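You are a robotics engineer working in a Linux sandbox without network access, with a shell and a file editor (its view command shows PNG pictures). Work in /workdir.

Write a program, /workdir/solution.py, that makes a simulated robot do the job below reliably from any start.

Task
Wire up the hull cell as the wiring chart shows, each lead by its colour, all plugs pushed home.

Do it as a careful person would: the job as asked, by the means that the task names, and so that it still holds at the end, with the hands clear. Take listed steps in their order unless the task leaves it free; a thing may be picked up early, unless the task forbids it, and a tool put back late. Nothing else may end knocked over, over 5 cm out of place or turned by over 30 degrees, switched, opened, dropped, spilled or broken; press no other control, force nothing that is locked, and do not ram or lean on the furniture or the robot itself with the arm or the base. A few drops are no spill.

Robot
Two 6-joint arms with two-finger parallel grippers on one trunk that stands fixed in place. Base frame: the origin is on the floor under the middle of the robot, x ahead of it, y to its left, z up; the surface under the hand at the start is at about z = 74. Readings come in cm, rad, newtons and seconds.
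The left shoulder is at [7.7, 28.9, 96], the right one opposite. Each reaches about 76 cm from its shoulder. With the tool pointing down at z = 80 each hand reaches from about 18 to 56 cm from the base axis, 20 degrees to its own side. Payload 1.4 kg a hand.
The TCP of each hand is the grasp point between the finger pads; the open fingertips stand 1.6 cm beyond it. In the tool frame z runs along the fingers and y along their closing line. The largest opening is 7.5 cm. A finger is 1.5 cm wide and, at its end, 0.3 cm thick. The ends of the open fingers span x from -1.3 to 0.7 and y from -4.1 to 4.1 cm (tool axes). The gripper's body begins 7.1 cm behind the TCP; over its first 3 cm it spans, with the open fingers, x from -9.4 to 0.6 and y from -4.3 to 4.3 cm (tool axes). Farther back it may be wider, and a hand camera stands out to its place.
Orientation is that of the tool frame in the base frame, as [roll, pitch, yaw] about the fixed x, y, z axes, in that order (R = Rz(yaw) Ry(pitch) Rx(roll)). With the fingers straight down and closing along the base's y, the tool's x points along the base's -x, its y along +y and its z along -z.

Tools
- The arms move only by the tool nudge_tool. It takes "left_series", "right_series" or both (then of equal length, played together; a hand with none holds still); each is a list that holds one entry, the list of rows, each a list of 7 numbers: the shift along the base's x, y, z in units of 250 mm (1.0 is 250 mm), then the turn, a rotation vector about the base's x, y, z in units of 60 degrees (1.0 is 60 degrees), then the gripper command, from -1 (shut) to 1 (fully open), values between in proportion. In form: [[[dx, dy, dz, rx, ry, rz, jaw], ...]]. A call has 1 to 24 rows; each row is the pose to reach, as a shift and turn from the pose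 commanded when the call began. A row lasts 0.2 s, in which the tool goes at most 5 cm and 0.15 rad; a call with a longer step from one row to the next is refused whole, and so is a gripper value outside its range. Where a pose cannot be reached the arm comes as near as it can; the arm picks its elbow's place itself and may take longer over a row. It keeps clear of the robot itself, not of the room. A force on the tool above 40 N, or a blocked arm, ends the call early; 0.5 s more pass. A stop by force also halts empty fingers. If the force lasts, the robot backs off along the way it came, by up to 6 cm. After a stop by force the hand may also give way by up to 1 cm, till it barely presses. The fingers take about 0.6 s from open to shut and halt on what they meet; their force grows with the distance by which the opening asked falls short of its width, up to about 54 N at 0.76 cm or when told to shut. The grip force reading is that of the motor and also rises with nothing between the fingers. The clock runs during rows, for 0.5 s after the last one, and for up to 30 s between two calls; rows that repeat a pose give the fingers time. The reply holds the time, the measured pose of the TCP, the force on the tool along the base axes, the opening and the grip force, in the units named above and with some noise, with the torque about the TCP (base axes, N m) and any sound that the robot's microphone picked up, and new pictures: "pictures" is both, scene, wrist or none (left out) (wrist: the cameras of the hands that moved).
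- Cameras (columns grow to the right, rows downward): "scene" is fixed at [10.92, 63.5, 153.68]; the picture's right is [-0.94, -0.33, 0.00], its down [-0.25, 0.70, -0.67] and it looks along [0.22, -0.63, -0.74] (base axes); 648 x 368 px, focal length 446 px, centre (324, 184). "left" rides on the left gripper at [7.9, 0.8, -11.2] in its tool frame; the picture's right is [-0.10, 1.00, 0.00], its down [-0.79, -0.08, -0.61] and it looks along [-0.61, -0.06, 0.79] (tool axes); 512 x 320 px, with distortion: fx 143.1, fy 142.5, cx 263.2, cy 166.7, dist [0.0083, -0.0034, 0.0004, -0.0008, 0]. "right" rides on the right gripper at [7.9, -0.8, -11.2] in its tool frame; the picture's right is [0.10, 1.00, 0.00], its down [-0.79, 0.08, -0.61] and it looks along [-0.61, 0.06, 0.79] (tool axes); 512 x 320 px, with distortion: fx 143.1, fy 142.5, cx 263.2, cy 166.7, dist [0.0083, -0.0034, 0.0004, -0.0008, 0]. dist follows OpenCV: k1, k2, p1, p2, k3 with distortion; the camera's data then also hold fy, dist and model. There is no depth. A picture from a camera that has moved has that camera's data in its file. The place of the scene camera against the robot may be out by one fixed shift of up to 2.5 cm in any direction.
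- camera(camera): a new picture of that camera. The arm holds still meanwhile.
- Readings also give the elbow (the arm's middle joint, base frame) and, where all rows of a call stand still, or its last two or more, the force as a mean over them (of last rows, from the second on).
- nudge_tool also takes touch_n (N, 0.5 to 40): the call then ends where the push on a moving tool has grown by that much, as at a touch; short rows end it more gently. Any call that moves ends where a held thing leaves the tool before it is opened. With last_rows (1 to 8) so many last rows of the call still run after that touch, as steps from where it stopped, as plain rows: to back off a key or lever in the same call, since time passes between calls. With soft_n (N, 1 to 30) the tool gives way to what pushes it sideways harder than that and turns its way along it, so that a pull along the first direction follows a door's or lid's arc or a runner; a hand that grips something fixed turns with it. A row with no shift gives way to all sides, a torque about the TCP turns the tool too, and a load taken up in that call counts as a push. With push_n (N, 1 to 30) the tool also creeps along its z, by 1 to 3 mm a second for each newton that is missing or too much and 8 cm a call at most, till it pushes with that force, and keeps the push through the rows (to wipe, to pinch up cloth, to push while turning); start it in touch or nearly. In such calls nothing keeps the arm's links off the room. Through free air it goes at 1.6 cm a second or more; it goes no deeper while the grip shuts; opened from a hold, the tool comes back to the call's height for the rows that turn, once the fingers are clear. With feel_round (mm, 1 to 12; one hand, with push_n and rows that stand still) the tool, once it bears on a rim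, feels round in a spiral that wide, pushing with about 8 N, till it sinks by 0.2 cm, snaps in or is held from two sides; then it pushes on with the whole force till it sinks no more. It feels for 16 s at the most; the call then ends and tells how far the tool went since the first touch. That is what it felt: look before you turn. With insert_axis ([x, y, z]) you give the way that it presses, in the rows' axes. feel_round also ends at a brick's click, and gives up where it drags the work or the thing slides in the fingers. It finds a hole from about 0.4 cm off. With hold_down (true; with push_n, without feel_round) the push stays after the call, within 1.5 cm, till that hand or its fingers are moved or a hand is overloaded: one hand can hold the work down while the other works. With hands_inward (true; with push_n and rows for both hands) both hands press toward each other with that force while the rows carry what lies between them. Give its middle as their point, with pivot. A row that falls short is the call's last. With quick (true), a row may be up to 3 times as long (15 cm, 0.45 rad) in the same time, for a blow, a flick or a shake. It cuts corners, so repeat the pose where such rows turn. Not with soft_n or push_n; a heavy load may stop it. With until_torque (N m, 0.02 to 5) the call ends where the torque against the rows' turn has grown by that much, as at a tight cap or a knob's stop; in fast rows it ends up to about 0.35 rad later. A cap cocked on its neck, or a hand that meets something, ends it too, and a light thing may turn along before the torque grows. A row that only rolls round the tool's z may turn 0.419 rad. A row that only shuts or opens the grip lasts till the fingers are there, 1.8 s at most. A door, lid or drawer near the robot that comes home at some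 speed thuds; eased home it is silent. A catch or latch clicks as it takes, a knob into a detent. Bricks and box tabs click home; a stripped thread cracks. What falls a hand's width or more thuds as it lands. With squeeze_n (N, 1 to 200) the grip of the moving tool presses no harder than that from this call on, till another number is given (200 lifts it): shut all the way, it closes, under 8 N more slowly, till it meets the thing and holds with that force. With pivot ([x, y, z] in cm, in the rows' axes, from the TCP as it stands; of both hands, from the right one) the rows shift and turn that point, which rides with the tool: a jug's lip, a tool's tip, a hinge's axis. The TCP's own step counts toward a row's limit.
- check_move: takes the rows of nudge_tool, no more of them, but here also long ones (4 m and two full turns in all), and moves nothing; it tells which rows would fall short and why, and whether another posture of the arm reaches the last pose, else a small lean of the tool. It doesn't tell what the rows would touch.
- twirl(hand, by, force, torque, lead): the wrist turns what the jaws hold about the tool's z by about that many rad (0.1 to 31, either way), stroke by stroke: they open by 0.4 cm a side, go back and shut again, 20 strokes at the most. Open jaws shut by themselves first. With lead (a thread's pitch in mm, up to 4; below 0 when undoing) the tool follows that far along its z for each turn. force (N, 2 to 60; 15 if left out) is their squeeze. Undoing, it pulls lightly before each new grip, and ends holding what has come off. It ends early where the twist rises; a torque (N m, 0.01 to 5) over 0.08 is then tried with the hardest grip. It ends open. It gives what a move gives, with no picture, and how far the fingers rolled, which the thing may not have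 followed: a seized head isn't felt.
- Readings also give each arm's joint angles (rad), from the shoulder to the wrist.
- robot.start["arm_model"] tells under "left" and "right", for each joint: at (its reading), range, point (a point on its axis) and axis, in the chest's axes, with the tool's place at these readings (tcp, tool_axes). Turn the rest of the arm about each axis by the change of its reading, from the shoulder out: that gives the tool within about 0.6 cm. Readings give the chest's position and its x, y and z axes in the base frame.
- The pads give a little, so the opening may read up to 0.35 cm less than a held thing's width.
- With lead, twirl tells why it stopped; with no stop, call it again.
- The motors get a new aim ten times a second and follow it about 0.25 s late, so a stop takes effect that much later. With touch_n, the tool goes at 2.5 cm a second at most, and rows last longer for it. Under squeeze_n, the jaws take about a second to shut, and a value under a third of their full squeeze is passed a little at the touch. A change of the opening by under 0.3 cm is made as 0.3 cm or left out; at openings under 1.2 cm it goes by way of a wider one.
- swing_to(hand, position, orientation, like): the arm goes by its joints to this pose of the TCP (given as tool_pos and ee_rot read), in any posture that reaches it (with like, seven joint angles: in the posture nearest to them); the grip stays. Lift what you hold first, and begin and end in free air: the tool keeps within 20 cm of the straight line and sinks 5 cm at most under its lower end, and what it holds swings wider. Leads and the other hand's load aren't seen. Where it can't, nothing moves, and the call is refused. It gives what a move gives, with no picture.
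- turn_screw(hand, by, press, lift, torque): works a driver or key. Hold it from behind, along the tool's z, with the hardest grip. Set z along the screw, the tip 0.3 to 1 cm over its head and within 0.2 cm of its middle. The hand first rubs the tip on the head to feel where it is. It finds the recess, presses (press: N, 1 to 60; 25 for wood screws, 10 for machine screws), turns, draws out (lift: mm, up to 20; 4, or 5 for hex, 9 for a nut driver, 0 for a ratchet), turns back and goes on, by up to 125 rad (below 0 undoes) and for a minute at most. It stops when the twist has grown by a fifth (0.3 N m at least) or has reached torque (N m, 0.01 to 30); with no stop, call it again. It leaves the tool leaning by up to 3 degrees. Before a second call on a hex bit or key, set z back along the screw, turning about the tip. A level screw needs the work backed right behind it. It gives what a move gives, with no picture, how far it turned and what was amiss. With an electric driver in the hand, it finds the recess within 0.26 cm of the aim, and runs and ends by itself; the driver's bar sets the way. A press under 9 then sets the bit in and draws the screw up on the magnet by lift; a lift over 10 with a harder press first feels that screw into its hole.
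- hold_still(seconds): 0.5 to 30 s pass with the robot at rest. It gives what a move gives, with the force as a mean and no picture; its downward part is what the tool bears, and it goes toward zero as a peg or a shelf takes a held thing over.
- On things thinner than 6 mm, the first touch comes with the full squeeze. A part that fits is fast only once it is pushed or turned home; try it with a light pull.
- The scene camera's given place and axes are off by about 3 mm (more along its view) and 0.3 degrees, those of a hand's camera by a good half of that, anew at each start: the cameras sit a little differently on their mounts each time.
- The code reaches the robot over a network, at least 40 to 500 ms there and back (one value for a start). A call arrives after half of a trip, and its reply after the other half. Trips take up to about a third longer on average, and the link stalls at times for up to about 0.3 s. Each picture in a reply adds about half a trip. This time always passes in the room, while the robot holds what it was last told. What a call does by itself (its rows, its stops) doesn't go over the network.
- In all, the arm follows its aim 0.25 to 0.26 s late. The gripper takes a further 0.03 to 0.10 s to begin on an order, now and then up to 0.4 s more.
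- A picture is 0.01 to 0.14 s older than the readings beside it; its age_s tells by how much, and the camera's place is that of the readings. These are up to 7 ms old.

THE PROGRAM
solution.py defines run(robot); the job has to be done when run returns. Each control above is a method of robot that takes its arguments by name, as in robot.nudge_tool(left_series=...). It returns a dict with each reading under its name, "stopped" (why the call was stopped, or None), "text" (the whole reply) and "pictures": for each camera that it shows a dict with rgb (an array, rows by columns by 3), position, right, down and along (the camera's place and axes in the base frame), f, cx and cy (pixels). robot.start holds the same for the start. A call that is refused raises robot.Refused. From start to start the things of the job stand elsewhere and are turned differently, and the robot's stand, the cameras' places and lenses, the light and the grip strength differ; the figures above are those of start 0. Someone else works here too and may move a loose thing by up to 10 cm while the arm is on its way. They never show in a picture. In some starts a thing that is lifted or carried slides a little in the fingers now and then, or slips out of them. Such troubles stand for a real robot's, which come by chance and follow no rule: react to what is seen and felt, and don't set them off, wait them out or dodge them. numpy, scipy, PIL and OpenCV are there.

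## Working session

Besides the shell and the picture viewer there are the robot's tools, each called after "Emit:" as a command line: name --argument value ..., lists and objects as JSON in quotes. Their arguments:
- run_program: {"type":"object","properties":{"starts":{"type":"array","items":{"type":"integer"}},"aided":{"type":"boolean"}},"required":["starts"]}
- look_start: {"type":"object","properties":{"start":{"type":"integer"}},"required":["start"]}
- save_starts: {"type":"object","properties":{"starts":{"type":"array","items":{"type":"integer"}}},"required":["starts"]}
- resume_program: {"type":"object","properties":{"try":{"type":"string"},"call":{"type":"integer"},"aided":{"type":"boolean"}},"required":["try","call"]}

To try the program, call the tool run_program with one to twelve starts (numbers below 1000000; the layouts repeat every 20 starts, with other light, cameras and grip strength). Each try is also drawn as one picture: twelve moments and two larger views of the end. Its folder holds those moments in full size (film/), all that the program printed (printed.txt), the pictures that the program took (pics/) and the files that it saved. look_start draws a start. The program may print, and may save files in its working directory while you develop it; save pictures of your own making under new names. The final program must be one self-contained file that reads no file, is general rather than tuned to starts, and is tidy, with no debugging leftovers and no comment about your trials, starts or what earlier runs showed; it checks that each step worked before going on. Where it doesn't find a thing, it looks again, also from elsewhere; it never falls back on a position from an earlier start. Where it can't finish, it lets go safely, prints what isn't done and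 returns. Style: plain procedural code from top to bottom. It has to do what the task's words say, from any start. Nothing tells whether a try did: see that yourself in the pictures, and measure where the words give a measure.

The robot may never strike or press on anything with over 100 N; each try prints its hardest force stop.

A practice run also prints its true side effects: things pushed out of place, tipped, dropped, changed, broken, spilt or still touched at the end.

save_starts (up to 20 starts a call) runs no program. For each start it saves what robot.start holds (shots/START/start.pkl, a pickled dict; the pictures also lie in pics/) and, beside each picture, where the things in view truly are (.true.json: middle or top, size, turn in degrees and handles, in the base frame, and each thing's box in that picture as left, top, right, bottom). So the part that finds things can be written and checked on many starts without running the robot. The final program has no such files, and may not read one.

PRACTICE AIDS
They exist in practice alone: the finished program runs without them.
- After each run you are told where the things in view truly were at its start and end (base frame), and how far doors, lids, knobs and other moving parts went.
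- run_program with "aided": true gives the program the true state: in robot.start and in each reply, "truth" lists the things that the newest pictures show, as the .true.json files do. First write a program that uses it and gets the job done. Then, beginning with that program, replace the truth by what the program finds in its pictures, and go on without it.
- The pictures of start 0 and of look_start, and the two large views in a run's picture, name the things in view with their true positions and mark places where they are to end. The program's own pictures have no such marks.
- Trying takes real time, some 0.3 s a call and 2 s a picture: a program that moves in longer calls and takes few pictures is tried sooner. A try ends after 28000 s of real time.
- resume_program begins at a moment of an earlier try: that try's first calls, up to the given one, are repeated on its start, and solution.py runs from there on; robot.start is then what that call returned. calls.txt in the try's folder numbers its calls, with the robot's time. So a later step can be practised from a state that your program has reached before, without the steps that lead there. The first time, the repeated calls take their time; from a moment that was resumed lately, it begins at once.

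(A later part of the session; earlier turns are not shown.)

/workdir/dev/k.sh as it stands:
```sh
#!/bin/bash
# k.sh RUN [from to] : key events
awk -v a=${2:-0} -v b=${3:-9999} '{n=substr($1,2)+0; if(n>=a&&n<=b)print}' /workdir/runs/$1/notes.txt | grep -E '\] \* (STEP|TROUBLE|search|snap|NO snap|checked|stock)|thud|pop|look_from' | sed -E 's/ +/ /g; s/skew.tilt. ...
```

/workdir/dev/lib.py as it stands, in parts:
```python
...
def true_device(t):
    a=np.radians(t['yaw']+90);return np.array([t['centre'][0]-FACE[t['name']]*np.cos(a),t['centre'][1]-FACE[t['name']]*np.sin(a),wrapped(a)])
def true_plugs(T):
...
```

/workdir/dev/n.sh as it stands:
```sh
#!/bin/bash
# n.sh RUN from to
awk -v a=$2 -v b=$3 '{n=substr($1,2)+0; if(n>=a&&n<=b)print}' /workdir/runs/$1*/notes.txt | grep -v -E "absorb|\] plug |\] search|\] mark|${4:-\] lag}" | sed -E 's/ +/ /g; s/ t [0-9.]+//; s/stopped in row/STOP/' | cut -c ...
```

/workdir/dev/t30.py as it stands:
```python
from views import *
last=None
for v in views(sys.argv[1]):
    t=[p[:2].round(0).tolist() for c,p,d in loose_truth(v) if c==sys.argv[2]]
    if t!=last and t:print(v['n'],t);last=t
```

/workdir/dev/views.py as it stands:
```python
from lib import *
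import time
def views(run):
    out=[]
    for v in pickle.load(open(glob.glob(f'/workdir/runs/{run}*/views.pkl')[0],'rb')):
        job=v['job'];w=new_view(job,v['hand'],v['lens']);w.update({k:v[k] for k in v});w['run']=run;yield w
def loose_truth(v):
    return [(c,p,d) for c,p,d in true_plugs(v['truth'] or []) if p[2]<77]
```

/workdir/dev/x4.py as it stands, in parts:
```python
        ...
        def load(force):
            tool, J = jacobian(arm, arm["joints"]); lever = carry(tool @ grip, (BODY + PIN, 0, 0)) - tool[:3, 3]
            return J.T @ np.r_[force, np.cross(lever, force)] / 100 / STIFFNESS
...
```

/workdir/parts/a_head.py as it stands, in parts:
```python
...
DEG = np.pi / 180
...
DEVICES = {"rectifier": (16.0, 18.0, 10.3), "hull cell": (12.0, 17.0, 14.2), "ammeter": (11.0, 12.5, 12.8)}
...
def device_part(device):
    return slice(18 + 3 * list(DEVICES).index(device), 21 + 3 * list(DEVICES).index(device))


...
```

```bash
cd /workdir/dev && cat > m2.py <<'E'
from views import *
# m2.py RUN from to : device estimate minus truth, and held plug estimate minus truth
for v in pickle.load(open(glob.glob(f'/workdir/runs/{sys.argv[1]}/views.pkl')[0],'rb')):
    if int(sys.argv[2])<=v['n']<=int(sys.argv[3]):
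        job=v['job'];T=v['truth'] or [];h=job['arms'][v['hand']]['held'];s=''
        if h:
            f=v['tool']@h['grip'];c=[p for c,p,d in true_plugs(T) if c==h['colour'] and np.linalg.norm(p-f[:3,3])<4]
            if c:s='held '+str((f[:3,3]-c[0]).round(2))
        print(v['n'],v['hand'][0],list(v['sighting'][3]),[(t['name'][:3],*((job['state'][device_part(t['name'])]-true_device(t))*(1,1,1/DEG)).round(1).tolist()) for t in T if t['name'] in DEVICES],s)
E
python m2.py 032_start12 25 450
```

```text
25 r ['HEAT', 'PLUS', 'CATHODE', 'HEATER', 'ANODE', 'IN'] [('amm', -0.4, -0.3, -0.1), ('hul', -0.3, -0.4, -0.4)] 
27 r ['MINUS', 'PLUS', 'CATHODE', 'HEATER', 'ANODE', 'OUT', 'IN'] [('hul', -0.2, -0.4, -0.4), ('amm', -0.3, -0.3, -0.3)] 
29 r ['MINUS', 'HEAT', 'PLUS', 'CATHODE', 'HEATER', 'ANODE', 'OUT', 'IN'] [('hul', -0.2, -0.3, -0.3), ('rec', -0.1, -0.3, 0.0)] 
31 r ['MINUS', 'HEAT', 'PLUS', 'CATHODE'] [('rec', -0.1, -0.3, -0.0)] 
34 r ['HEAT', 'PLUS', 'CATHODE', 'OUT', 'IN'] [('hul', -0.2, -0.3, -0.3), ('rec', -0.0, -0.2, 0.1)] 
36 r ['CATHODE', 'HEATER', 'ANODE', 'OUT', 'IN'] [('amm', -0.3, -0.1, -0.1), ('hul', -0.2, -0.2, -0.3)] 
39 l ['MINUS', 'HEAT', 'PLUS'] [] 
43 l ['ANODE', 'OUT', 'IN'] [('amm', -0.4, 0.0, 0.3), ('hul', -0.4, -0.1, -0.1), ('rec', -0.3, -0.1, 0.2)] 
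46 l ['HEATER', 'OUT', 'IN'] [('hul', -0.3, -0.2, -0.2), ('amm', -0.4, -0.0, 0.2), ('rec', -0.2, -0.2, 0.1)] 
54 l ['MINUS', 'HEAT', 'PLUS', 'CATHODE', 'HEATER', 'ANODE', 'OUT', 'IN'] [('hul', -0.3, -0.2, -0.2), ('amm', -0.3, -0.0, 0.2), ('rec', -0.1, -0.2, 0.0)] held [-0.46  0.    0.19]
57 l ['MINUS', 'HEAT', 'PLUS', 'CATHODE', 'HEATER', 'ANODE', 'OUT', 'IN'] [('hul', -0.3, -0.2, -0.2), ('amm', -0.3, -0.0, 0.2), ('rec', -0.1, -0.2, 0.0)] held [-0.52 -0.09  0.2 ]
89 l ['MINUS', 'HEAT', 'PLUS', 'CATHODE', 'HEATER', 'ANODE', 'OUT', 'IN'] [('hul', -0.2, -0.1, -0.2), ('amm', -0.3, -0.0, 0.2), ('rec', -0.1, -0.2, 0.0)] held [-0.53 -0.06  0.31]
92 l ['MINUS', 'HEAT', 'PLUS', 'CATHODE', 'HEATER', 'ANODE', 'OUT', 'IN'] [('hul', -0.2, -0.1, -0.2), ('amm', -0.3, -0.0, 0.3), ('rec', -0.1, -0.2, 0.0)] held [-0.55 -0.08  0.14]
113 l ['MINUS'] [('rec', -0.2, -0.2, 0.0)] 
115 l [] [] 
118 l [] [] 
125 l ['MINUS', 'HEAT', 'PLUS', 'CATHODE', 'ANODE', 'OUT'] [('rec', -0.2, -0.2, 0.0), ('hul', -0.2, -0.1, -0.1)] held [-0.43 -0.12  0.06]
128 l ['MINUS', 'HEAT', 'PLUS', 'CATHODE', 'ANODE', 'OUT'] [('rec', -0.2, -0.1, 0.1), ('hul', -0.2, -0.1, -0.1)] held [-0.49 -0.05 -0.12]
139 l ['PLUS', 'CATHODE'] [('rec', -0.2, -0.1, 0.1), ('hul', -0.3, -0.1, 0.0)] 
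142 l ['PLUS', 'CATHODE'] [('rec', -0.2, -0.1, 0.1), ('hul', -0.3, -0.1, 0.1)] 
152 l ['MINUS', 'PLUS', 'CATHODE'] [('rec', -0.2, -0.1, 0.2)] 
155 l ['MINUS', 'PLUS'] [('rec', -0.3, -0.1, 0.3)] 
158 l ['MINUS'] [('rec', -0.3, -0.1, 0.4)] 
165 l ['PLUS', 'CATHODE', 'ANODE', 'OUT'] [('rec', -0.3, -0.1, 0.4)] held [-0.55 -0.06 -0.01]
168 l ['MINUS', 'PLUS', 'CATHODE'] [('rec', -0.2, -0.1, -0.4)] held [-0.6  -0.03 -0.19]
181 r ['ANODE', 'OUT', 'IN'] [('amm', -0.4, 0.0, 0.4)] 
186 l ['ANODE', 'OUT', 'IN'] [('amm', -0.4, -0.0, 0.4), ('hul', -0.4, -0.1, 0.0), ('rec', -0.2, -0.1, -0.3)] 
189 l ['OUT', 'IN'] [('amm', -0.4, -0.0, 0.4), ('hul', -0.4, -0.1, 0.0), ('rec', -0.2, -0.1, -0.4)] 
196 l ['PLUS', 'CATHODE', 'ANODE', 'OUT', 'IN'] [('hul', -0.4, -0.1, -0.0), ('rec', -0.2, -0.1, -0.4), ('amm', -0.4, -0.0, 0.4)] held [-0.21  0.02  0.13]
199 l ['PLUS', 'CATHODE', 'ANODE', 'OUT', 'IN'] [('hul', -0.3, -0.1, -0.0), ('rec', -0.2, -0.1, -0.4), ('amm', -0.4, -0.0, 0.3)] held [-0.2  -0.07  0.09]
215 r [] [] 
218 r [] [] 
228 r ['PLUS', 'OUT', 'IN'] [('hul', -0.3, -0.1, 0.0), ('amm', -0.4, -0.0, 0.3)] held [-0.14 -0.02  0.13]
231 r ['PLUS', 'ANODE', 'OUT', 'IN'] [('hul', -0.3, -0.1, 0.2), ('amm', -0.4, -0.0, 0.3), ('rec', -0.2, -0.1, -0.4)] held [-0.21 -0.06 -0.1 ]
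243 r ['OUT'] [('amm', -0.4, 0.0, 0.4), ('hul', -0.3, -0.1, 0.3)] 
245 r ['PLUS'] [('amm', -0.4, 0.0, 0.4), ('hul', -0.3, -0.1, 0.3)] 
247 r ['OUT', 'IN'] [('amm', -0.3, 0.0, 0.3)] 
250 r ['OUT', 'IN'] [('amm', -0.3, 0.0, 0.3)] 
257 r ['OUT', 'IN'] [('amm', -0.3, 0.0, 0.3), ('hul', -0.2, -0.1, 0.3)] held [-0.37  0.06  0.05]
260 r ['OUT', 'IN'] [('amm', -0.3, -0.0, 0.3), ('hul', -0.2, -0.1, 0.3)] held [-0.28 -0.05 -0.03]
275 r [] [] 
279 r [] [] 
286 r [] [('rec', -0.2, -0.1, -0.4), ('hul', -0.2, -0.1, 0.3)] held [0.06 0.14 0.02]
288 r ['PLUS'] [('rec', 0.9, -0.1, 0.9), ('hul', -0.2, -0.1, 0.3)] held [-0.05  0.03  0.04]
291 r ['PLUS'] [('rec', 1.9, 0.0, 2.0), ('hul', -0.2, -0.1, 0.3)] held [-0.03 -0.09 -0.02]
303 r [] [] 
307 l [] [] 
310 l [] [] 
317 l ['PLUS'] [('rec', 0.1, -0.1, 7.1), ('hul', -0.2, -0.1, 0.3)] held [-0.49 -0.05  0.06]
320 l ['PLUS'] [('rec', -0.3, -0.2, 10.6), ('hul', -0.2, -0.1, 0.3)] held [-0.63 -0.07  0.22]
387 l ['PLUS'] [('rec', -1.1, -0.2, 13.8), ('hul', -0.2, -0.1, 0.3)] held [-0.46 -0.    0.28]
390 l ['PLUS'] [('rec', -1.5, -0.2, 17.0), ('hul', -0.2, -0.1, 0.3)] held [-0.55  0.07  0.12]
427 l [] [] 
432 r [] [] 
435 r [] [] 
442 r [] [('hul', -0.2, -0.1, 0.3), ('rec', -1.5, -0.2, 17.0)] held [-0.28  0.01 -0.06]
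444 r ['PLUS'] [('hul', -0.2, -0.1, 0.3), ('rec', -1.1, -0.3, 17.4)] held [-0.15  0.01  0.02]
447 r ['PLUS'] [('rec', -0.6, -0.0, 18.1), ('hul', -0.2, -0.1, 0.3)] held [-0.06 -0.05  0.08]
```

```bash
cd /workdir/dev && ./k.sh 032_start19; python m2.py 032_start19 30 540 | cut -c1-190 | awk 'NR%1==0' | grep -E "amm" | head -70
```

```text
[39] stock ['black', 'blue', 'yellow', 'red'] 3 [('blue', [42.0, 31.0]), ('red', [32.0, 36.0]), ('black', [33.0, -1.0]),
[39] STEP blue [41.54 31.09] 87 left shift [0, 0, 0] clutter 0.01 cost 2.56 share 0.98 r 26
[41] STEP blue [41.55 31.15] 87 left shift [0, 0, 0] cost 2.50 share 0.93 r 21
[54] STEP yellow [31.87 18.81] 89 left shift [0, 0, 0] high clutter 0.12 cost 3.64 share 0.96 r 22
[56] STEP yellow [32.03 18.86] 89 left shift [0, 0, 0] high clutter 0.06 cost 3.37 share 0.96 r 22
[69] STEP black [32.61 -0.86] -120 left CATHODE [0, 46, 0] cost 0.00 share 0.92 r 31
[74] STEP black [30.6 2.06] -153 left CATHODE [25, 46, 0] cost 1.00 share 0.95 r 20
[96] snap True
[99] search ['black'] True
[102] search ['black'] True
[104] search ['black'] True
[107] search ['black'] True
[109] search ['black'] True
[111] search ['black'] True
[114] search ['black'] True
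[116] search ['black'] True
[118] STEP blue [ 40.3 -15.11] -91 left HEATER [0, 46, 0] clutter 0.04 cost 0.21 share 1.03 r 24
[123] STEP blue [ 41.7 -22.9] -101 left HEATER [12, 46, 0] cost 0.24 share 0.97 r 25
[126] STEP blue [ 42.02 -22.35] -100 left HEATER [25, 46, 0] clutter 0.01 cost 1.07 share 0.96 r 17
[147] snap True
[150] STEP yellow [30.23 -8.35] -79 left OUT [0, 46, 0] clutter 0.07 cost 0.50 share 1.03 r 19
[152] STEP yellow [29.68 -8.62] -67 left OUT [0, 46, 0] cost 0.00 share 0.97 r 20
[193] NO snap False
[210] snap True
[213] STEP red [31.98 36.32] 81 left PLUS [0, 46, 0] cost 0.00 share 0.91 r 32
[215] STEP red [32.02 36.07] 78 left PLUS [12, 46, 0] clutter 0.13 cost 0.88 share 0.93 r 20
[234] snap True
[237] STEP blue [37.97 27.66] 61 left shift [0, 0, 0] high clutter 0.18 cost 4.96 share 1.03 r 20
[239] STEP blue [38.11 28.26] 48 left shift [0, 0, 0] high clutter 0.15 cost 4.82 share 0.96 r 22
[252] STEP black [48.2 45.73] 73 left MINUS [-12, 46, 0] cost 0.23 share 1.06 r 34
[254] STEP black [48.04 45.91] 73 left MINUS [-12, 46, 0] cost 0.23 share 1.00 r 20
[280] snap True
[283] STEP blue [26.72 31.9 ] 73 left HEAT [0, 46, 0] clutter 0.17 cost 0.83 share 0.96 r 23
[285] STEP blue [26.85 31.99] 72 left HEAT [0, 46, 0] clutter 0.83 cost 4.17 share 0.98 r 20
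[304] snap True
[307] search ['yellow', 'red'] True
[309] STEP yellow [22.56 17.81] 101 right ANODE [0, 46, 0] cost 0.00 share 0.96 r 23
[314] STEP yellow [22.74 18.07] 100 right ANODE [-12, 46, 0] clutter 0.43 cost 2.41 share 0.93 r 21
[335] snap True
[338] search ['red'] True
[340] STEP red [ 25.65 -21.7 ] -81 left IN [0, 46, 0] cost 1.44 share 0.94 r 26
[345] STEP red [ 25.88 -21.25] -81 left IN [0, 46, 0] cost 1.44 share 0.93 r 19
[381] NO snap True
[404] NO snap True
[407] TROUBLE the plug won't go in
[417] STEP red [ 26.29 -21.47] -79 left IN [0, 46, 0] clutter 0.16 cost 3.57 share 0.87 r 20
[420] STEP red [ 26.17 -21.21] -79 left IN [0, 46, 0] cost 2.78 share 0.93 r 19
[443] NO snap True
[462] NO snap True
[465] TROUBLE the plug won't go in
[473] STEP red [ 26.47 -21.36] -78 left IN [0, 46, 0] clutter 0.15 cost 5.49 share 0.88 r 20
[476] STEP red [ 26.39 -21.04] -79 left IN [0, 46, 0] cost 4.72 share 0.93 r 19
[500] NO snap True
[525] NO snap True
[530] TROUBLE the plug won't go in
31 r ['MINUS', 'HEAT', 'PLUS', 'CATHODE', 'HEATER', 'ANODE'] [('hul', 0.1, 0.2, -0.4), ('rec', -0.0, 0.1, 0.4), ('amm', 0.0, 0.2, -0.6)] 
34 r ['MINUS', 'CATHODE', 'HEATER', 'ANODE', 'OUT'] [('hul', 0.1, 0.2, -0.4), ('amm', 0.0, 0.3, -0.5), ('rec', -0.0, 0.1, 0.4)] 
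36 r ['OUT', 'IN'] [('amm', 0.1, 0.3, -0.5), ('hul', 0.1, 0.3, -0.4), ('rec', 0.0, 0.2, 0.4)] 
54 l ['MINUS', 'HEAT', 'PLUS', 'CATHODE'] [('rec', 0.1, 0.1, 0.2), ('hul', 0.2, 0.2, -0.5), ('amm', 0.1, 0.2, -0.6)] 
56 l ['MINUS', 'HEAT', 'PLUS', 'CATHODE'] [('hul', 0.2, 0.2, -0.5), ('rec', 0.1, 0.1, 0.2), ('amm', 0.1, 0.2, -0.6)] 
59 l ['HEAT', 'PLUS', 'CATHODE'] [('hul', 0.2, 0.2, -0.5), ('rec', 0.1, 0.1, 0.3), ('amm', 0.1, 0.2, -0.5)] 
74 l [] [('amm', 0.1, 0.2, -0.5), ('hul', 0.2, 0.2, -0.5), ('rec', 0.1, 0.1, 0.3)] 
77 l [] [('hul', 0.2, 0.2, -0.5), ('amm', 0.1, 0.2, -0.5), ('rec', 0.1, 0.1, 0.3)] 
84 l ['MINUS', 'HEAT', 'PLUS', 'CATHODE', 'HEATER', 'ANODE', 'OUT', 'IN'] [('hul', 0.1, 0.2, -0.5), ('rec', 0.1, 0.1, 0.3), ('amm', 0.1, 0.2, -0.5)] held [-0.34  0.13  0.1 ]
87 l ['MINUS', 'HEAT', 'PLUS', 'CATHODE', 'HEATER', 'ANODE', 'OUT', 'IN'] [('hul', 0.2, 0.2, -0.5), ('rec', 0.1, 0.1, 0.3), ('amm', 0.1, 0.2, -0.5)] held [-0.3   0.11  0.14]
102 r [] [('amm', 0.1, 0.2, -0.5), ('rec', 0.1, 0.1, 0.3), ('hul', 0.2, 0.2, -0.5)] 
104 r [] [('amm', 0.1, 0.2, -0.5), ('hul', 0.2, 0.2, -0.5)] 
107 r [] [('amm', 0.1, 0.2, -0.5), ('hul', 0.2, 0.2, -0.5)] 
109 r [] [('amm', 0.1, 0.2, -0.5), ('hul', 0.2, 0.2, -0.5)] 
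111 r ['OUT', 'IN'] [('amm', 0.1, 0.2, -0.5), ('hul', 0.1, 0.2, -0.5), ('rec', 0.1, 0.1, 0.3)] 
114 r [] [('amm', 0.1, 0.2, -0.5), ('rec', 0.1, 0.1, 0.3), ('hul', 0.1, 0.2, -0.5)] 
116 r ['HEATER', 'ANODE', 'IN'] [('amm', 0.1, 0.2, -0.5), ('hul', 0.2, 0.2, -0.3), ('rec', 0.1, 0.1, 0.3)] 
118 r [] [('amm', 0.1, 0.2, -0.5), ('hul', 0.2, 0.2, -0.3)] 
123 l [] [('amm', 0.1, 0.2, -0.5), ('hul', 0.2, 0.2, -0.3)] 
126 l [] [('amm', 0.1, 0.2, -0.5), ('hul', 0.2, 0.2, -0.3)] 
130 l ['IN'] [('amm', 0.1, 0.2, -0.5), ('hul', 0.2, 0.2, -0.2)] 
138 l ['MINUS', 'HEAT', 'PLUS', 'HEATER', 'ANODE', 'OUT', 'IN'] [('hul', 0.1, 0.2, -0.3), ('amm', 0.1, 0.2, -0.5), ('rec', 0.0, 0.1, 0.3)] held [-0.61  0.26  0.31]
141 l ['MINUS', 'HEAT', 'PLUS', 'HEATER', 'ANODE', 'OUT', 'IN'] [('hul', 0.2, 0.2, -0.3), ('amm', 0.1, 0.2, -0.4), ('rec', 0.0, 0.1, 0.3)] held [-0.63  0.2   0.16]
152 l ['OUT', 'IN'] [('amm', 0.1, 0.2, -0.5), ('hul', 0.1, 0.2, -0.3), ('rec', 0.1, 0.1, 0.3)] 
155 l ['OUT', 'IN'] [('amm', 0.1, 0.2, -0.5), ('hul', 0.1, 0.2, -0.3), ('rec', 0.1, 0.1, 0.3)] 
164 l ['MINUS', 'HEAT', 'PLUS', 'ANODE', 'IN'] [('amm', 0.1, 0.2, -0.6), ('hul', 0.1, 0.2, -0.2), ('rec', 0.1, 0.1, 0.3)] held [0.11 0.18 0.09]
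167 l ['MINUS', 'HEAT', 'PLUS', 'ANODE', 'OUT', 'IN'] [('amm', 0.2, 0.2, -6.7), ('hul', 0.1, 0.2, -0.3), ('rec', 0.0, 0.1, 0.3)] held [0.02 0.1  0.06]
198 l ['MINUS', 'HEAT', 'PLUS', 'ANODE', 'OUT', 'IN'] [('amm', 0.1, 0.1, -1.7), ('hul', 0.1, 0.2, -0.3), ('rec', 0.0, 0.1, 0.3)] held [0.01 0.14 0.06]
201 l ['MINUS', 'HEAT', 'PLUS', 'ANODE', 'OUT', 'IN'] [('amm', 0.0, 0.1, -1.9), ('hul', 0.0, 0.2, -0.3), ('rec', 0.0, 0.1, 0.3)] held [-0.04  0.11  0.02]
225 l ['MINUS', 'HEAT', 'PLUS', 'ANODE'] [('rec', 0.0, 0.1, 0.3), ('hul', 0.0, 0.2, -0.3), ('amm', -0.8, -1.0, 4.1)] held [0.11 0.26 0.01]
228 l ['MINUS', 'HEAT', 'PLUS', 'ANODE'] [('rec', 0.0, 0.1, 0.3), ('hul', 0.0, 0.2, -0.3), ('amm', -0.8, -1.0, 4.1)] held [0.11 0.23 0.03]
239 l ['MINUS', 'HEAT'] [('rec', 0.1, 0.0, 0.2), ('hul', 0.0, 0.2, -0.4), ('amm', -0.8, -1.0, 4.1)] 
242 l ['HEAT'] [('rec', 0.1, 0.1, 0.2), ('hul', 0.0, 0.2, -0.4), ('amm', -0.8, -1.0, 4.1)] 
309 l ['ANODE'] [('hul', -0.0, 0.2, -0.3), ('rec', 0.1, 0.1, 0.2), ('amm', -0.8, -1.0, 4.0)] 
325 r ['ANODE'] [('hul', -0.0, 0.2, -0.3), ('amm', -0.8, -1.0, 4.0), ('rec', 0.1, 0.1, 0.2)] held [ 0.    0.26 -0.03]
328 r ['ANODE'] [('hul', -0.0, 0.2, -0.3), ('amm', -0.8, -1.0, 4.0), ('rec', 0.1, 0.1, 0.2)] held [0.05 0.23 0.02]
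340 r [] [('amm', -0.8, -1.0, 4.0), ('hul', -0.0, 0.2, -0.3)] 
345 l [] [('amm', -0.8, -1.0, 4.0), ('hul', -0.0, 0.2, -0.3)] 
348 l [] [('amm', -0.8, -1.0, 4.0), ('hul', -0.0, 0.2, -0.3)] 
359 l [] [('amm', -0.8, -1.0, 4.0), ('hul', -0.0, 0.2, -0.3)] held [ 0.23  0.34 -0.03]
362 l [] [('amm', -0.8, -1.0, 4.0), ('hul', -0.0, 0.2, -0.3)] held [0.2  0.31 0.  ]
365 l [] [('amm', -0.8, -1.0, 4.0), ('hul', -0.0, 0.2, -0.3), ('rec', 0.1, 0.1, 0.2)] held [ 0.17  0.31 -0.02]
369 l ['IN'] [('amm', -1.0, 0.0, 3.9), ('hul', -0.0, 0.2, -0.4)] held [-0.    0.17  0.13]
373 l ['IN'] [('amm', -0.4, 0.3, 5.8), ('hul', -0.0, 0.2, -0.4), ('rec', 0.1, 0.1, 0.2)] held [0.2  0.22 0.11]
393 l ['IN'] [('amm', -2.3, 0.1, 0.7), ('hul', -0.0, 0.2, -0.4)] held [0.13 0.25 0.12]
397 l ['IN'] [('amm', -2.3, 0.1, 0.6), ('hul', -0.0, 0.2, -0.4), ('rec', 0.1, 0.1, 0.2)] held [0.09 0.19 0.  ]
417 l [] [('amm', -3.7, 0.3, -4.4), ('hul', -0.0, 0.2, -0.4)] 
420 l [] [('amm', -3.7, 0.3, -4.4), ('hul', -0.0, 0.2, -0.4)] 
423 l [] [('amm', -3.7, 0.3, -4.4), ('hul', -0.0, 0.2, -0.4)] 
434 l ['IN'] [('amm', -3.3, 0.2, -4.0), ('hul', -0.0, 0.2, -0.4)] held [ 0.01  0.37 -0.27]
438 l ['IN'] [('amm', -3.3, 0.2, -4.1), ('hul', -0.0, 0.2, -0.4), ('rec', 0.1, 0.2, 0.2)] held [ 0.19  0.32 -0.04]
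450 l [] [('amm', -3.4, 0.1, -3.1), ('hul', -0.0, 0.2, -0.4)] held [ 0.05  0.23 -0.11]
454 l ['IN'] [('amm', -2.4, 0.0, -2.6), ('hul', -0.0, 0.2, -0.4), ('rec', 0.1, 0.2, 0.2)] held [0.17 0.16 0.03]
473 l [] [('amm', -4.1, -0.8, 0.4), ('hul', -0.0, 0.2, -0.4)] 
476 l [] [('amm', -4.1, -0.8, 0.4), ('hul', -0.0, 0.2, -0.4)] 
479 l [] [('amm', -4.1, -0.8, 0.4), ('hul', -0.0, 0.2, -0.4)] 
490 l ['IN'] [('amm', -3.0, -0.4, -6.0), ('hul', -0.0, 0.2, -0.4), ('rec', 0.1, 0.1, 0.2)] held [-0.02 -0.01 -0.07]
494 l ['IN'] [('amm', -1.0, -0.1, -38.7), ('hul', -0.0, 0.2, -0.4), ('rec', 0.1, 0.1, 0.2)] held [0.25 0.18 0.  ]
506 l [] [('amm', -1.0, -0.1, -38.7), ('hul', -0.0, 0.2, -0.4), ('rec', 0.1, 0.1, 0.2)] held [ 0.13  0.24 -0.02]
508 l [] [('amm', -1.0, -0.1, -38.7), ('hul', -0.0, 0.2, -0.4), ('rec', 0.1, 0.1, 0.2)] held [ 0.12  0.3  -0.06]
511 l [] [('hul', -0.0, 0.2, -0.4), ('amm', -1.0, -0.1, -38.7), ('rec', 0.1, 0.1, 0.2)] held [ 0.04  0.32 -0.07]
514 l ['IN'] [('amm', -0.2, 0.8, -38.4), ('hul', -0.0, 0.2, -0.4), ('rec', 0.1, 0.1, 0.2)] held [0.03 0.28 0.04]
519 l [] [('amm', -0.2, 0.8, -38.4), ('hul', -0.0, 0.2, -0.4), ('rec', 0.1, 0.1, 0.2)] held [ 0.16  0.31 -0.04]
537 l [] [('amm', -0.2, 0.8, -38.4), ('hul', -0.0, 0.2, -0.4)] 
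```

```bash
cd /workdir/dev && ./k.sh 032_start17; python t30.py 032_start17 red | tail -12
```

```text
[45] stock ['blue', 'black', 'yellow', 'red'] 5 [('blue', [36.0, 23.0]), ('yellow', [25.0, 17.0]), ('blue', [34.0, -24.0
[45] STEP yellow [25.3 17.01] 85 left shift [0, 0, 0] clutter 0.01 cost 2.53 share 0.91 r 25
[47] STEP yellow [25.3 17.08] 85 left shift [0, 0, 0] cost 2.50 share 0.94 r 21
[60] STEP blue [36.03 23.02] 86 left HEAT [-12, 46, 0] cost 0.23 share 0.89 r 26
[62] STEP blue [36. 23.12] 88 right HEAT [-12, 46, 0] clutter 0.01 cost 0.63 share 0.84 r 17
[67] STEP blue [35.96 23.16] 88 right HEAT [-12, 46, 0] clutter 0.04 cost 0.77 share 0.95 r 17
[88] snap True
[91] search ['blue'] True
[93] STEP blue [ 34.37 -22.63] -82 left HEATER [0, 46, 0] cost 0.00 share 0.96 r 22
[98] STEP blue [ 34.03 -24.57] -83 left HEATER [12, 46, 0] clutter 0.07 cost 0.60 share 0.89 r 19
[122] snap True
[125] STEP black [28.73 36.92] 92 left MINUS [0, 46, 0] cost 0.00 share 0.95 r 30
[127] STEP black [28.36 37.37] 94 left MINUS [0, 46, 0] cost 0.00 share 0.96 r 21
[134] TROUBLE there is no clear way
[140] STEP black [28.12 37.48] 95 left MINUS [0, 46, 0] cost 1.50 share 0.96 r 20
[142] STEP black [28.32 37.18] 95 left MINUS [0, 46, 0] cost 1.50 share 0.96 r 20
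[160] snap True
[163] search ['black'] True
[165] STEP black [ 32.6 -14.64] -63 left CATHODE [0, 46, 0] cost 0.00 share 0.97 r 26
[169] STEP black [ 32.5 -14.86] -62 left CATHODE [0, 46, 0] cost 0.00 share 0.98 r 21
[176] TROUBLE there is no clear way
[182] STEP black [ 32.51 -14.7 ] -61 right CATHODE [12, 46, 0] cost 0.23 share 0.98 r 19
[186] STEP black [ 32.52 -14.41] -62 right CATHODE [12, 46, 0] cost 0.23 share 0.98 r 20
[193] TROUBLE there is no clear way
[199] STEP black [ 32.89 -14.78] -55 left CATHODE [0, 46, 0] cost 1.50 share 0.94 r 20
[204] STEP black [ 32.8 -14.74] -55 left CATHODE [0, 46, 0] cost 1.50 share 0.99 r 20
[212] TROUBLE there is no clear way
[218] STEP black [ 32.75 -14.57] -55 right CATHODE [0, 46, 0] cost 1.50 share 0.96 r 19
[222] STEP black [ 32.76 -14.34] -56 right CATHODE [12, 46, 0] cost 1.73 share 0.98 r 20
[229] TROUBLE there is no clear way
[235] STEP yellow [23.99 26.96] 83 right ANODE [25, 46, 0] clutter 0.44 cost 3.18 share 0.83 r 23
[239] STEP yellow [23.56 27.82] 82 right ANODE [12, 46, 0] clutter 0.40 cost 2.22 share 0.93 r 18
[262] snap True
[265] search ['yellow'] True
[267] search ['yellow'] True
[269] STEP yellow [ 20.06 -24.06] -78 left OUT [-25, 46, -15] cost 4.30 share 0.92 r 26
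[274] STEP yellow [ 19.62 -24.39] -77 right shift [0, -15, -15] cost 6.38 share 0.96 r 18
[278] STEP yellow [ 19.69 -24.13] -78 left OUT [-25, 46, -15] cost 4.30 share 0.95 r 22
[283] STEP yellow [ 19.67 -24.36] -77 right shift [20, -30, 0] clutter 0.03 cost 6.03 share 0.97 r 18
[287] STEP yellow [ 20.08 -24. ] -77 left OUT [-25, 46, -15] cost 4.29 share 0.96 r 22
[292] STEP yellow [ 19.68 -24.36] -77 left OUT [-25, 46, -15] cost 4.29 share 0.96 r 18
[314] snap True
[317] STEP red [23.86 36.6 ] 82 left PLUS [0, 46, 0] cost 0.68 share 0.91 r 25
[320] STEP red [24.18 35.63] 83 left PLUS [0, 46, 0] clutter 0.17 cost 0.86 share 0.92 r 20
[340] snap True
[343] search ['red'] True
[346] STEP red [ 17.47 -19.8 ] -56 right shift [0, -30, -30] clutter 0.02 cost 7.35 share 0.96 r 22
[348] STEP red [ 16.96 -20.17] -58 right shift [0, -30, -40] cost 7.25 share 0.98 r 22
[355] TROUBLE the fingers didn't shut on the plug alone
[356] search ['red'] True
[358] search ['red'] True
[360] search ['red'] True
[362] search ['red'] True
[364] search ['red'] True
[366] search ['red'] True
[368] search ['red'] True
[370] STEP black [ 32.88 -13.99] -58 left CATHODE [0, 46, 0] clutter 0.30 cost 4.51 share 0.88 r 22
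[375] STEP black [ 32.89 -14.26] -58 left CATHODE [0, 46, 0] clutter 0.16 cost 3.80 share 0.96 r 21
[399] NO snap True
[416] snap True
[419] search ['red'] False
[421] search ['red'] False
[423] search ['red'] False
[426] search ['red'] False
[428] search ['red'] False
[430] search ['red'] False
[434] search ['red'] False
[436] search ['red'] False
3 [[25.0, 36.0], [18.0, -19.0]]
330 [[18.0, -20.0]]
333 [[39.0, 13.0], [18.0, -20.0]]
346 [[18.0, -20.0]]
358 [[15.0, -21.0]]
```

```bash
cd /workdir/dev && cat > tr.py <<'E'
from lib import *
# tr.py RUN device : true pose whenever it changes
L=load(sys.argv[1]);last=None
for n,(a,b,r) in enumerate(L):
    for t in r.get('truth') or []:
        if t['name'] in DEVICES and t['name'].startswith(sys.argv[2]):
            p=true_device(t)*(1,1,1/DEG)
            if last is None or np.abs(p-last).max()>0.25:print(n,p.round(1),end=' | ');last=p
print()
E
python tr.py 032_start19 amm; ./n.sh 032_start19 163 211 '\] (lag|mount)' 130 | grep -vE '^\[[0-9]+\] [lr] [0-9]+ ' | head -50;  ./n.sh 032_start19 373 408 '\] (lag|mount)' 130 | grep -vE '^\[[0-9]+\] [lr] [0-9]+ '
```

```text
0 [ 46.8 -11.5   9. ] | 177 [ 46.8 -11.4   8. ] | 210 [ 47.6 -10.3   2. ] | 380 [ 48.4 -10.4   5. ] | 381 [ 50.  -10.4  10. ] | 384 [ 49.9 -10.3   9. ] | 386 [ 49.4 -10.2   7. ] | 404 [ 50.8 -10.3  12. ] | 443 [ 50.9 -10.2  11. ] | 460 [ 51.  -10.2  12. ] | 461 [ 51.3 -10.   11. ] | 462 [52.7 -9.5  8. ] | 
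[164] * held [0.71 0.46 0.4 0.19 0.26] [-0.01 0. -0.02] [0.33 0.55 0.05]
[166] settle left [ 0.1 -0.22 0.36] [-1.48 -4.83 -1.4 -0.3 0.24 -2.67]
[167] * held [0.86 0.47 0.5 0.31 0.33] [-0.01 0.01 0.03] [ 0.04 -0.05 -0.06]
[167] * lined up False True 6
[168] settle left [0.09 0.12 0.01] [-1.8 -6.16 0.58 -1.22 -1.13 -2.43]
[171] rub [0. 0.] [ 0.03 -0.07] [-1.62 -0. 0.1 ] [-1.18 0.15 0.11]
[173] rub [ 0. -0.15] [ 0.03 -0.23] [-1.32 0.16 0.1 ] [-1.16 0.12 0.1 ]
[175] rub [-0.05 -0.15] [-0.09 -0.38] [-1.22 0.16 0.07] [-1.17 0.14 0.11]
[177] rub [-0.1 -0.15] [-0.25 -0.51] [-1.21 0.14 0.07] [-1.15 0.16 0.08]
[179] rub [-0.1 -0.15] [-0.4 -0.6] [-1.2 0.16 0.03] [-1.13 0.16 0.09]
[181] rub [-0.15 -0.15] [-0.58 -0.6 ] [-1.22 0.15 0.01] [-1.14 0.15 0.07]
[183] rub [-0.15 -0.15] [-0.6 -0.6] [-1.25 0.14 0.01] [-1.13 0.14 0.1 ]
[185] rub [-0.2 -0.1] [-0.6 -0.6] [-1.21 0.13 -0.02] [-1.14 0.12 0.09]
[187] rub [-0.2 -0.1] [-0.6 -0.6] [-1.19 0.15 0. ] [-1.13 0.16 0.07]
[189] rub [-0.2 -0.15] [-0.6 -0.6] [-1.2 0.12 0. ] [-1.13 0.15 0.07]
[191] rub [-0.2 -0.15] [-0.6 -0.6] [-1.2 0.14 0. ] [-1.1 0.14 0.05]
[193] rub [-0.25 -0.1 ] [-0.6 -0.6] [-1.22 0.12 0.01] [-1.1 0.13 0.05]
[193] * NO snap False
[195] * pull (0, 0) (-6, 0, 1.5) -2.18
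[198] * held [0.79 0.53 0.55 0.28 0.27] [-0.01 -0.01 -0.01] [-0.13 -0.06 0.11]
[200] settle left [ 0.11 -0.07 0.37] [-1.39 -7.99 0.95 -0.44 -0.3 -2.31]
[201] * held [0.73 0.42 0.43 0.26 0.21] [-0.01 0.02 0.02] [-0.11 -0.15 -0.08]
[201] * lined up True True 6
[202] settle left [0.13 0.16 0.15] [ -1.6 -10.02 0.66 2.39 1.05 -0.98]
[203] settle left [ 0.16 0.04 -0.2 ] [-1.32 -6.36 -0.44 -1.2 1.18 -1.04]
[204] settle left [0.09 0.12 0.01] [-0.89 -6.8 0.12 -0.28 1.65 1.11]
[207] rub [0. 0.] [-0.01 -0.02] [-1.24 0.02 0.05] [-0.33 0.22 0.03]
[207] * entered 0 [-1.24 0.02 0.05] [-0.33 0.22 0.03]
[208] * push (0, 0) 17 1.17 
[209] * push (0, 0) 21 1.34 
[210] * push (0, 0) 24 2.97 SNAP
[210] * snap True
[373] * held [0.83 0.45 0.53 0.34 0.25] [-0.02 0.01 -0.02] [ 0.01 -0.19 -0.39]
[373] * lined up True True 1
[374] settle left [0.3 0.16 0.31] [-1.78 -7.4 4.91 -8.16 2.54 -2.03]
[375] settle left [ 0.17 0.02 -0.05] [-1.66 -5.03 1.71 -8.47 1.47 -1.13]
[378] rub [0. 0.] [-0.08 0.14] [-0.9 -0.18 0.01] [-0.32 0.01 -0.04]
[378] * entered 0 [-0.9 -0.18 0.01] [-0.32 0.01 -0.04]
[379] * push (0, 0) 17 0.93 
[380] * push (0, 0) 21 2.22 
[381] * push (0, 0) 24 4.45 
[381] * NO snap True
[383] * pull (0, 0) (-6, 0, 1.5) 3.73
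[384] * pull (2.5, 0) (-6, 0, 1.5) 3.25
[385] * pull (-2.5, 0) (-6, 0, 1.5) 3.43
[386] * pull (0, 2.2) (-6, 0, 1.5) 2.95
[387] * pull (0, -2.2) (-6, 0, 1.5) 2.59
[388] * pull (5, 0) (-6, 0, 1.5) -0.19
[389] * pull (-5, 0) (-6, 0, 1.5) -2.84
[393] * held [0.74 0.47 0.55 0.27 0.35] [-0.02 -0.02 -0.07] [-0.19 0.54 0.21]
[395] settle left [-0.04 -0.15 0.32] [-0.4 -4.93 -2.45 0.49 -0.68 -0.2 ]
[397] * held [0.88 0.49 0.52 0.36 0.15] [-0. 0.02 0.04] [-0.6 0.31 0.11]
[397] * lined up True True 1
[398] settle left [-0.01 -0.04 0.27] [-1.02 -7.34 -3.42 2.38 0.89 -1.8 ]
[399] settle left [-0.04 -0.07 -0.12] [-1.08 -7.11 -0. -3.62 1.02 -0.7 ]
[402] rub [0. 0.] [-0.14 -0.15] [-0.07 -0.22 0.58] [1.32 0.39 0.54]
[402] * entered 0 [-0.07 -0.22 0.58] [1.32 0.39 0.54]
[403] * push (0, 0) 17 1.61 
[404] * push (0, 0) 21 2.92 
[404] * NO snap True
[406] * pull (0, 0) (-6, 0, 1.5) 0.04
[407] * pull (2.5, 0) (-6, 0, 1.5) -2.38
[407] * TROUBLE the plug won't go in
```

```bash
cd /workdir/dev && for s in 5 8 11 12 13 15 16 17 18 10 3; do echo -n "$s amm: "; python tr.py 032_start$s amm;  echo -n "$s hul: "; python tr.py 032_start$s hul; done 2>&1 | cut -c1-260
```

```text
5 amm: 0 [ 49.5 -17.    0. ] | 
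5 hul: 0 [51.2  1.8 -9. ] | 
8 amm: 0 [48.7 -6.7 -5. ] | 
8 hul: 0 [47.7 11.2 -8. ] | 195 [47.7 11.3 -9. ] | 
11 amm: 0 [ 49.  -16.6  -3. ] | 
11 hul: 0 [50.   0.8  5. ] | 
12 amm: 0 [ 51.8 -22.7 -32. ] | 
12 hul: 0 [50.5 -4.5  2. ] | 
13 amm: 0 [ 47.5 -15.9 -33. ] | 
13 hul: 0 [48.9  0.8 -1. ] | 
15 amm: 0 [ 54.3 -26.1  -3. ] | 420 [ 54.4 -26.2  -2. ] | 
15 hul: 0 [50.8 -8.4 -2. ] | 
16 amm: 0 [ 51.4 -11.9 -15. ] | 
16 hul: 0 [53.   5.8 -7. ] | 230 [53.1  5.7 -6. ] | 
17 amm: 0 [ 47.9 -17.4   8. ] | 
17 hul: 0 [44.5  1.   0. ] | 262 [44.9  0.5  3. ] | 396 [44.9  0.6  2. ] | 397 [45.3  0.9  0. ] | 399 [46.   1.4 -4. ] | 
18 amm: 0 [ 51.4 -23.  -14. ] | 
18 hul: 0 [54.2 -4.5 -4. ] | 115 [54.3 -4.3 -5. ] | 
10 amm: 0 [ 58.  -15.8  -2. ] | 
10 hul: 0 [51.7  0.9 10. ] | 
3 amm: 0 [49.7 -6.9 -7. ] | 416 [49.7 -7.1 -6. ] | 423 [49.8 -6.9 -7. ] | 427 [49.7 -7.1 -6. ] | 439 [49.9 -6.8 -8. ] | 441 [49.9 -6.6 -9. ] | 442 [ 50.   -6.4 -10. ] | 443 [ 50.   -6.4 -11. ] | 446 [ 50.1  -6.2 -12. ] | 448 [ 50.1  -6.  -13. ] | 451 [ 50.3  -
3 hul: 0 [47.8 10.9  1. ] | 88 [48.8  7.6 11. ] | 341 [49.1  7.7 11. ] | 343 [50.1  8.  10. ] | 365 [50.6  8.2 10. ] | 412 [50.8  8.1 11. ] | 413 [51.  8. 12.] | 417 [51.2  8.  13. ] | 422 [51.   8.1 12. ] | 423 [51.2  8.  13. ] | 424 [51.5  8.  14. ] | 444 [5
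```

```bash
cd /workdir && cat parts/c_vision.py; cat dev/full.py dev/ed.py
```

```text
# ---------------------------------------------------------------- pictures

def new_view(job, hand, picture):
    """A hand camera's picture with its pose and colour maps.

    "tone" is near 1 on a lead's colour whatever the shade; "level" mixes linearly and serves for edges.
    """
    rgb = picture["rgb"].astype(np.float32)
    grey = rgb.mean(2)
    low, high = np.percentile(grey, (55, 95))
    red, green, blue = np.moveaxis(rgb / np.median(rgb[(grey >= low) & (grey <= high)], axis=0), 2, 0)
    top = np.maximum(np.maximum(red, green), blue)
    level = {"red": red - np.maximum(green, blue), "yellow": np.minimum(red, green) - blue,
             "blue": blue - 0.75 * red - 0.25 * green, "black": 1 - (red + green + blue) / 3}
    tone = {colour: np.clip((level[colour] / (top + 0.08) - floor) / 0.25, 0, 1)
            for colour, floor in (("red", 0.22), ("yellow", 0.2), ("blue", 0.2))}
    tone["black"] = np.clip((0.66 - top) / 0.24, 0, 1) * (1 - np.max(list(tone.values()), axis=0))
    arm, tool = job["arms"][hand], tool_pose(job, hand)
    return {"hand": hand, "lens": picture, "tone": tone, "level": level, "bright": top, "gap": arm["gap"],
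            "green": (green - red) / (top + 0.08), "tool": tool, "camera": tool @ arm["mount"]}


def without_shadows(view):
    """The view with only what is narrow, grey and darker than its surroundings counted as black."""
    smooth = cv2.GaussianBlur(view["bright"], (0, 0), 1) + 1e-3
    ground, darkest = cv2.morphologyEx(smooth, cv2.MORPH_CLOSE, np.ones((31, 31))), cv2.erode(smooth, np.ones((11, 11)))
    narrow = np.clip((0.8 - view["bright"] / ground) / 0.2, 0, 1)
    narrow *= np.clip((0.55 - (view["bright"] - darkest) / (ground - darkest + 1e-3)) / 0.3, 0, 1)
    grey = np.clip((0.22 - cv2.GaussianBlur(view["green"], (0, 0), 1.5)) / 0.1, 0, 1)
    return dict(view, tone=dict(view["tone"], black=view["tone"]["black"] * narrow * grey))


def project(lens, camera, points):
    local = (points - camera[:3, 3]) @ camera[:3, :3]
    depth = np.maximum(local[..., 2], 1e-2)
    a, b = local[..., 0] / depth, local[..., 1] / depth
    k1, k2, p1, p2, k3 = lens["dist"]
    r2 = np.minimum(a * a + b * b, 6)
    scale = 1 + r2 * (k1 + r2 * (k2 + r2 * k3))
    return np.stack([lens["cx"] + lens["f"] * (a * scale + 2 * p1 * a * b + p2 * (r2 + 2 * a * a)),
                     lens["cy"] + lens["fy"] * (b * scale + 2 * p2 * a * b + p1 * (r2 + 2 * b * b))], -1)


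def pixels_of(view, points):
    return project(view["lens"], view["camera"], points)


def rays_of(view, pixels):
    """Base frame directions through pixels, scaled to unit depth."""
    lens = view["lens"]
    matrix = np.array([[lens["f"], 0, lens["cx"]], [0, lens["fy"], lens["cy"]], [0, 0, 1]])
    plain = cv2.undistortPoints(np.asarray(pixels, float)[:, None], matrix, np.asarray(lens["dist"], float))[:, 0]
    return np.c_[plain, np.ones(len(plain))] @ view["camera"][:3, :3].T


def sample(image, pixels, beyond=0.0):
    return ndimage.map_coordinates(image, [pixels[..., 1], pixels[..., 0]], order=1, cval=beyond)


def outline(pixels):
    return pixels[cv2.convexHull(pixels.astype(np.float32), returnPoints=False).ravel()]


def outlines(view, frame, parts):
    return [outline(pixels_of(view, carry(frame, part))) for part in parts]


def sides(polygon):
    """Each side's length and outward normal."""
    side = np.roll(polygon, -1, 0) - polygon
    length = np.hypot(*side.T) + 1e-9
    return length, np.c_[side[:, 1], -side[:, 0]] / length[:, None]


def outside(polygons, pixels):
    """How far pixels lie outside a union of convex polygons (below 0: inside)."""
    distance = np.full(pixels.shape[:-1], 1e3)
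    for polygon in polygons:
        normals = sides(polygon)[1]
        distance = np.minimum(distance, (pixels @ normals.T - (polygon * normals).sum(1)).max(-1))
    return distance


def rim(polygons):
    """Points about a pixel apart round the union of polygons, with their outward normals."""
    points, normals = [], []
    for polygon in polygons:
        length, normal = sides(polygon)
        ends = np.cumsum(length)
        spots = np.linspace(0, ends[-1], int(np.clip(ends[-1], 16, 200)), endpoint=False)
        side = np.searchsorted(ends, spots)
        back = (ends[side] - spots) / length[side]
        points.append(polygon[side] * back[:, None] + np.roll(polygon, -1, 0)[side] * (1 - back[:, None]))
        normals.append(normal[side])
    points, normals = np.vstack(points), np.vstack(normals)
    free = outside(polygons, points + normals) > 0.3
    return points[free], normals[free]


def edges_near(view, colour, polygons, covers, reach):
    """Where the colour ends, within reach of the polygons' rim and clear of the covers."""
    points, normals = rim(polygons)
    steps = np.arange(-reach - 1, reach + 1.01, 0.5)
    profile = sample(view["level"][colour], points[:, None] + normals[:, None] * steps[:, None], np.nan)
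    fall = np.nan_to_num(profile[:, :-2] - profile[:, 2:])
    best = fall[:, 1:-1].argmax(1) + 1
    before, peak, after = (fall[np.arange(len(fall)), best + k] for k in (-1, 0, 1))
    offset = steps[best + 1] + 0.25 * (after - before) / np.maximum(2 * peak - before - after, 1e-6)
    edges = points + normals * offset[:, None]
    good = (peak >= np.maximum(before, after)) & (peak > 0.035)
    good &= sample(view["tone"][colour], edges - 1.5 * normals) > 0.3
    good &= sample(view["tone"][colour], edges + 2 * normals, 1.0) < (0.9 if colour == "black" else 0.6)
    return edges[good & (np.minimum(outside(covers, edges), outside(covers, edges + 1.5 * normals)) > 1)]


def fit_outline(view, colour, shape, guess, prior, covers, reaches=(2.5, 1.5, 1.5)):
    """Fit the numbers that shape() turns into polygons to the colour's edges; prior is their covariance.

    Returns the numbers, their covariance and how many edge points agree, or None.
    """
    guess, root = np.r_[guess, -0.6], block_diag(np.linalg.cholesky(prior), 0.25)    # the last: blur, in pixels
    change = np.zeros(len(guess))

    def misfit(change):
        numbers = guess + root @ change
        error = (outside(shape(numbers[:-1]), edges) - numbers[-1]) / 0.4
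        return np.r_[error / (1 + error ** 2) ** 0.35, change]

    for reach in reaches:
        edges = edges_near(view, colour, shape((guess + root @ change)[:-1]), covers, reach)
        if len(edges) < 6:
            return None
        result = least_squares(misfit, change, method="lm", xtol=1e-3, ftol=1e-3, max_nfev=100)
        change = result.x
    covariance = root @ np.linalg.inv(result.jac.T @ result.jac) @ root.T
    agree = int((np.abs(result.fun[:len(edges)]) < 1.1).sum())
    return (guess + root @ change)[:-1], covariance[:-1, :-1], agree

def run(robot):
    job = new_job(Spy(robot))
    try:
        survey(job); say("devices", job["state"][18:]); take_stock(job)
        wire_up(job)
        for hand in HANDS: park(job, hand)
    except TimeUp: loud("time is up")
    except Exception: loud(traceback.format_exc()[-600:])
    finally: dump(); brief(job)
def sub(f,a,b):
    import glob
    f=glob.glob('/workdir/parts/'+f+'*')[0];s=open(f).read();assert s.count(a)==1,(f,a,s.count(a));open(f,'w').write(s.replace(a,b))
```

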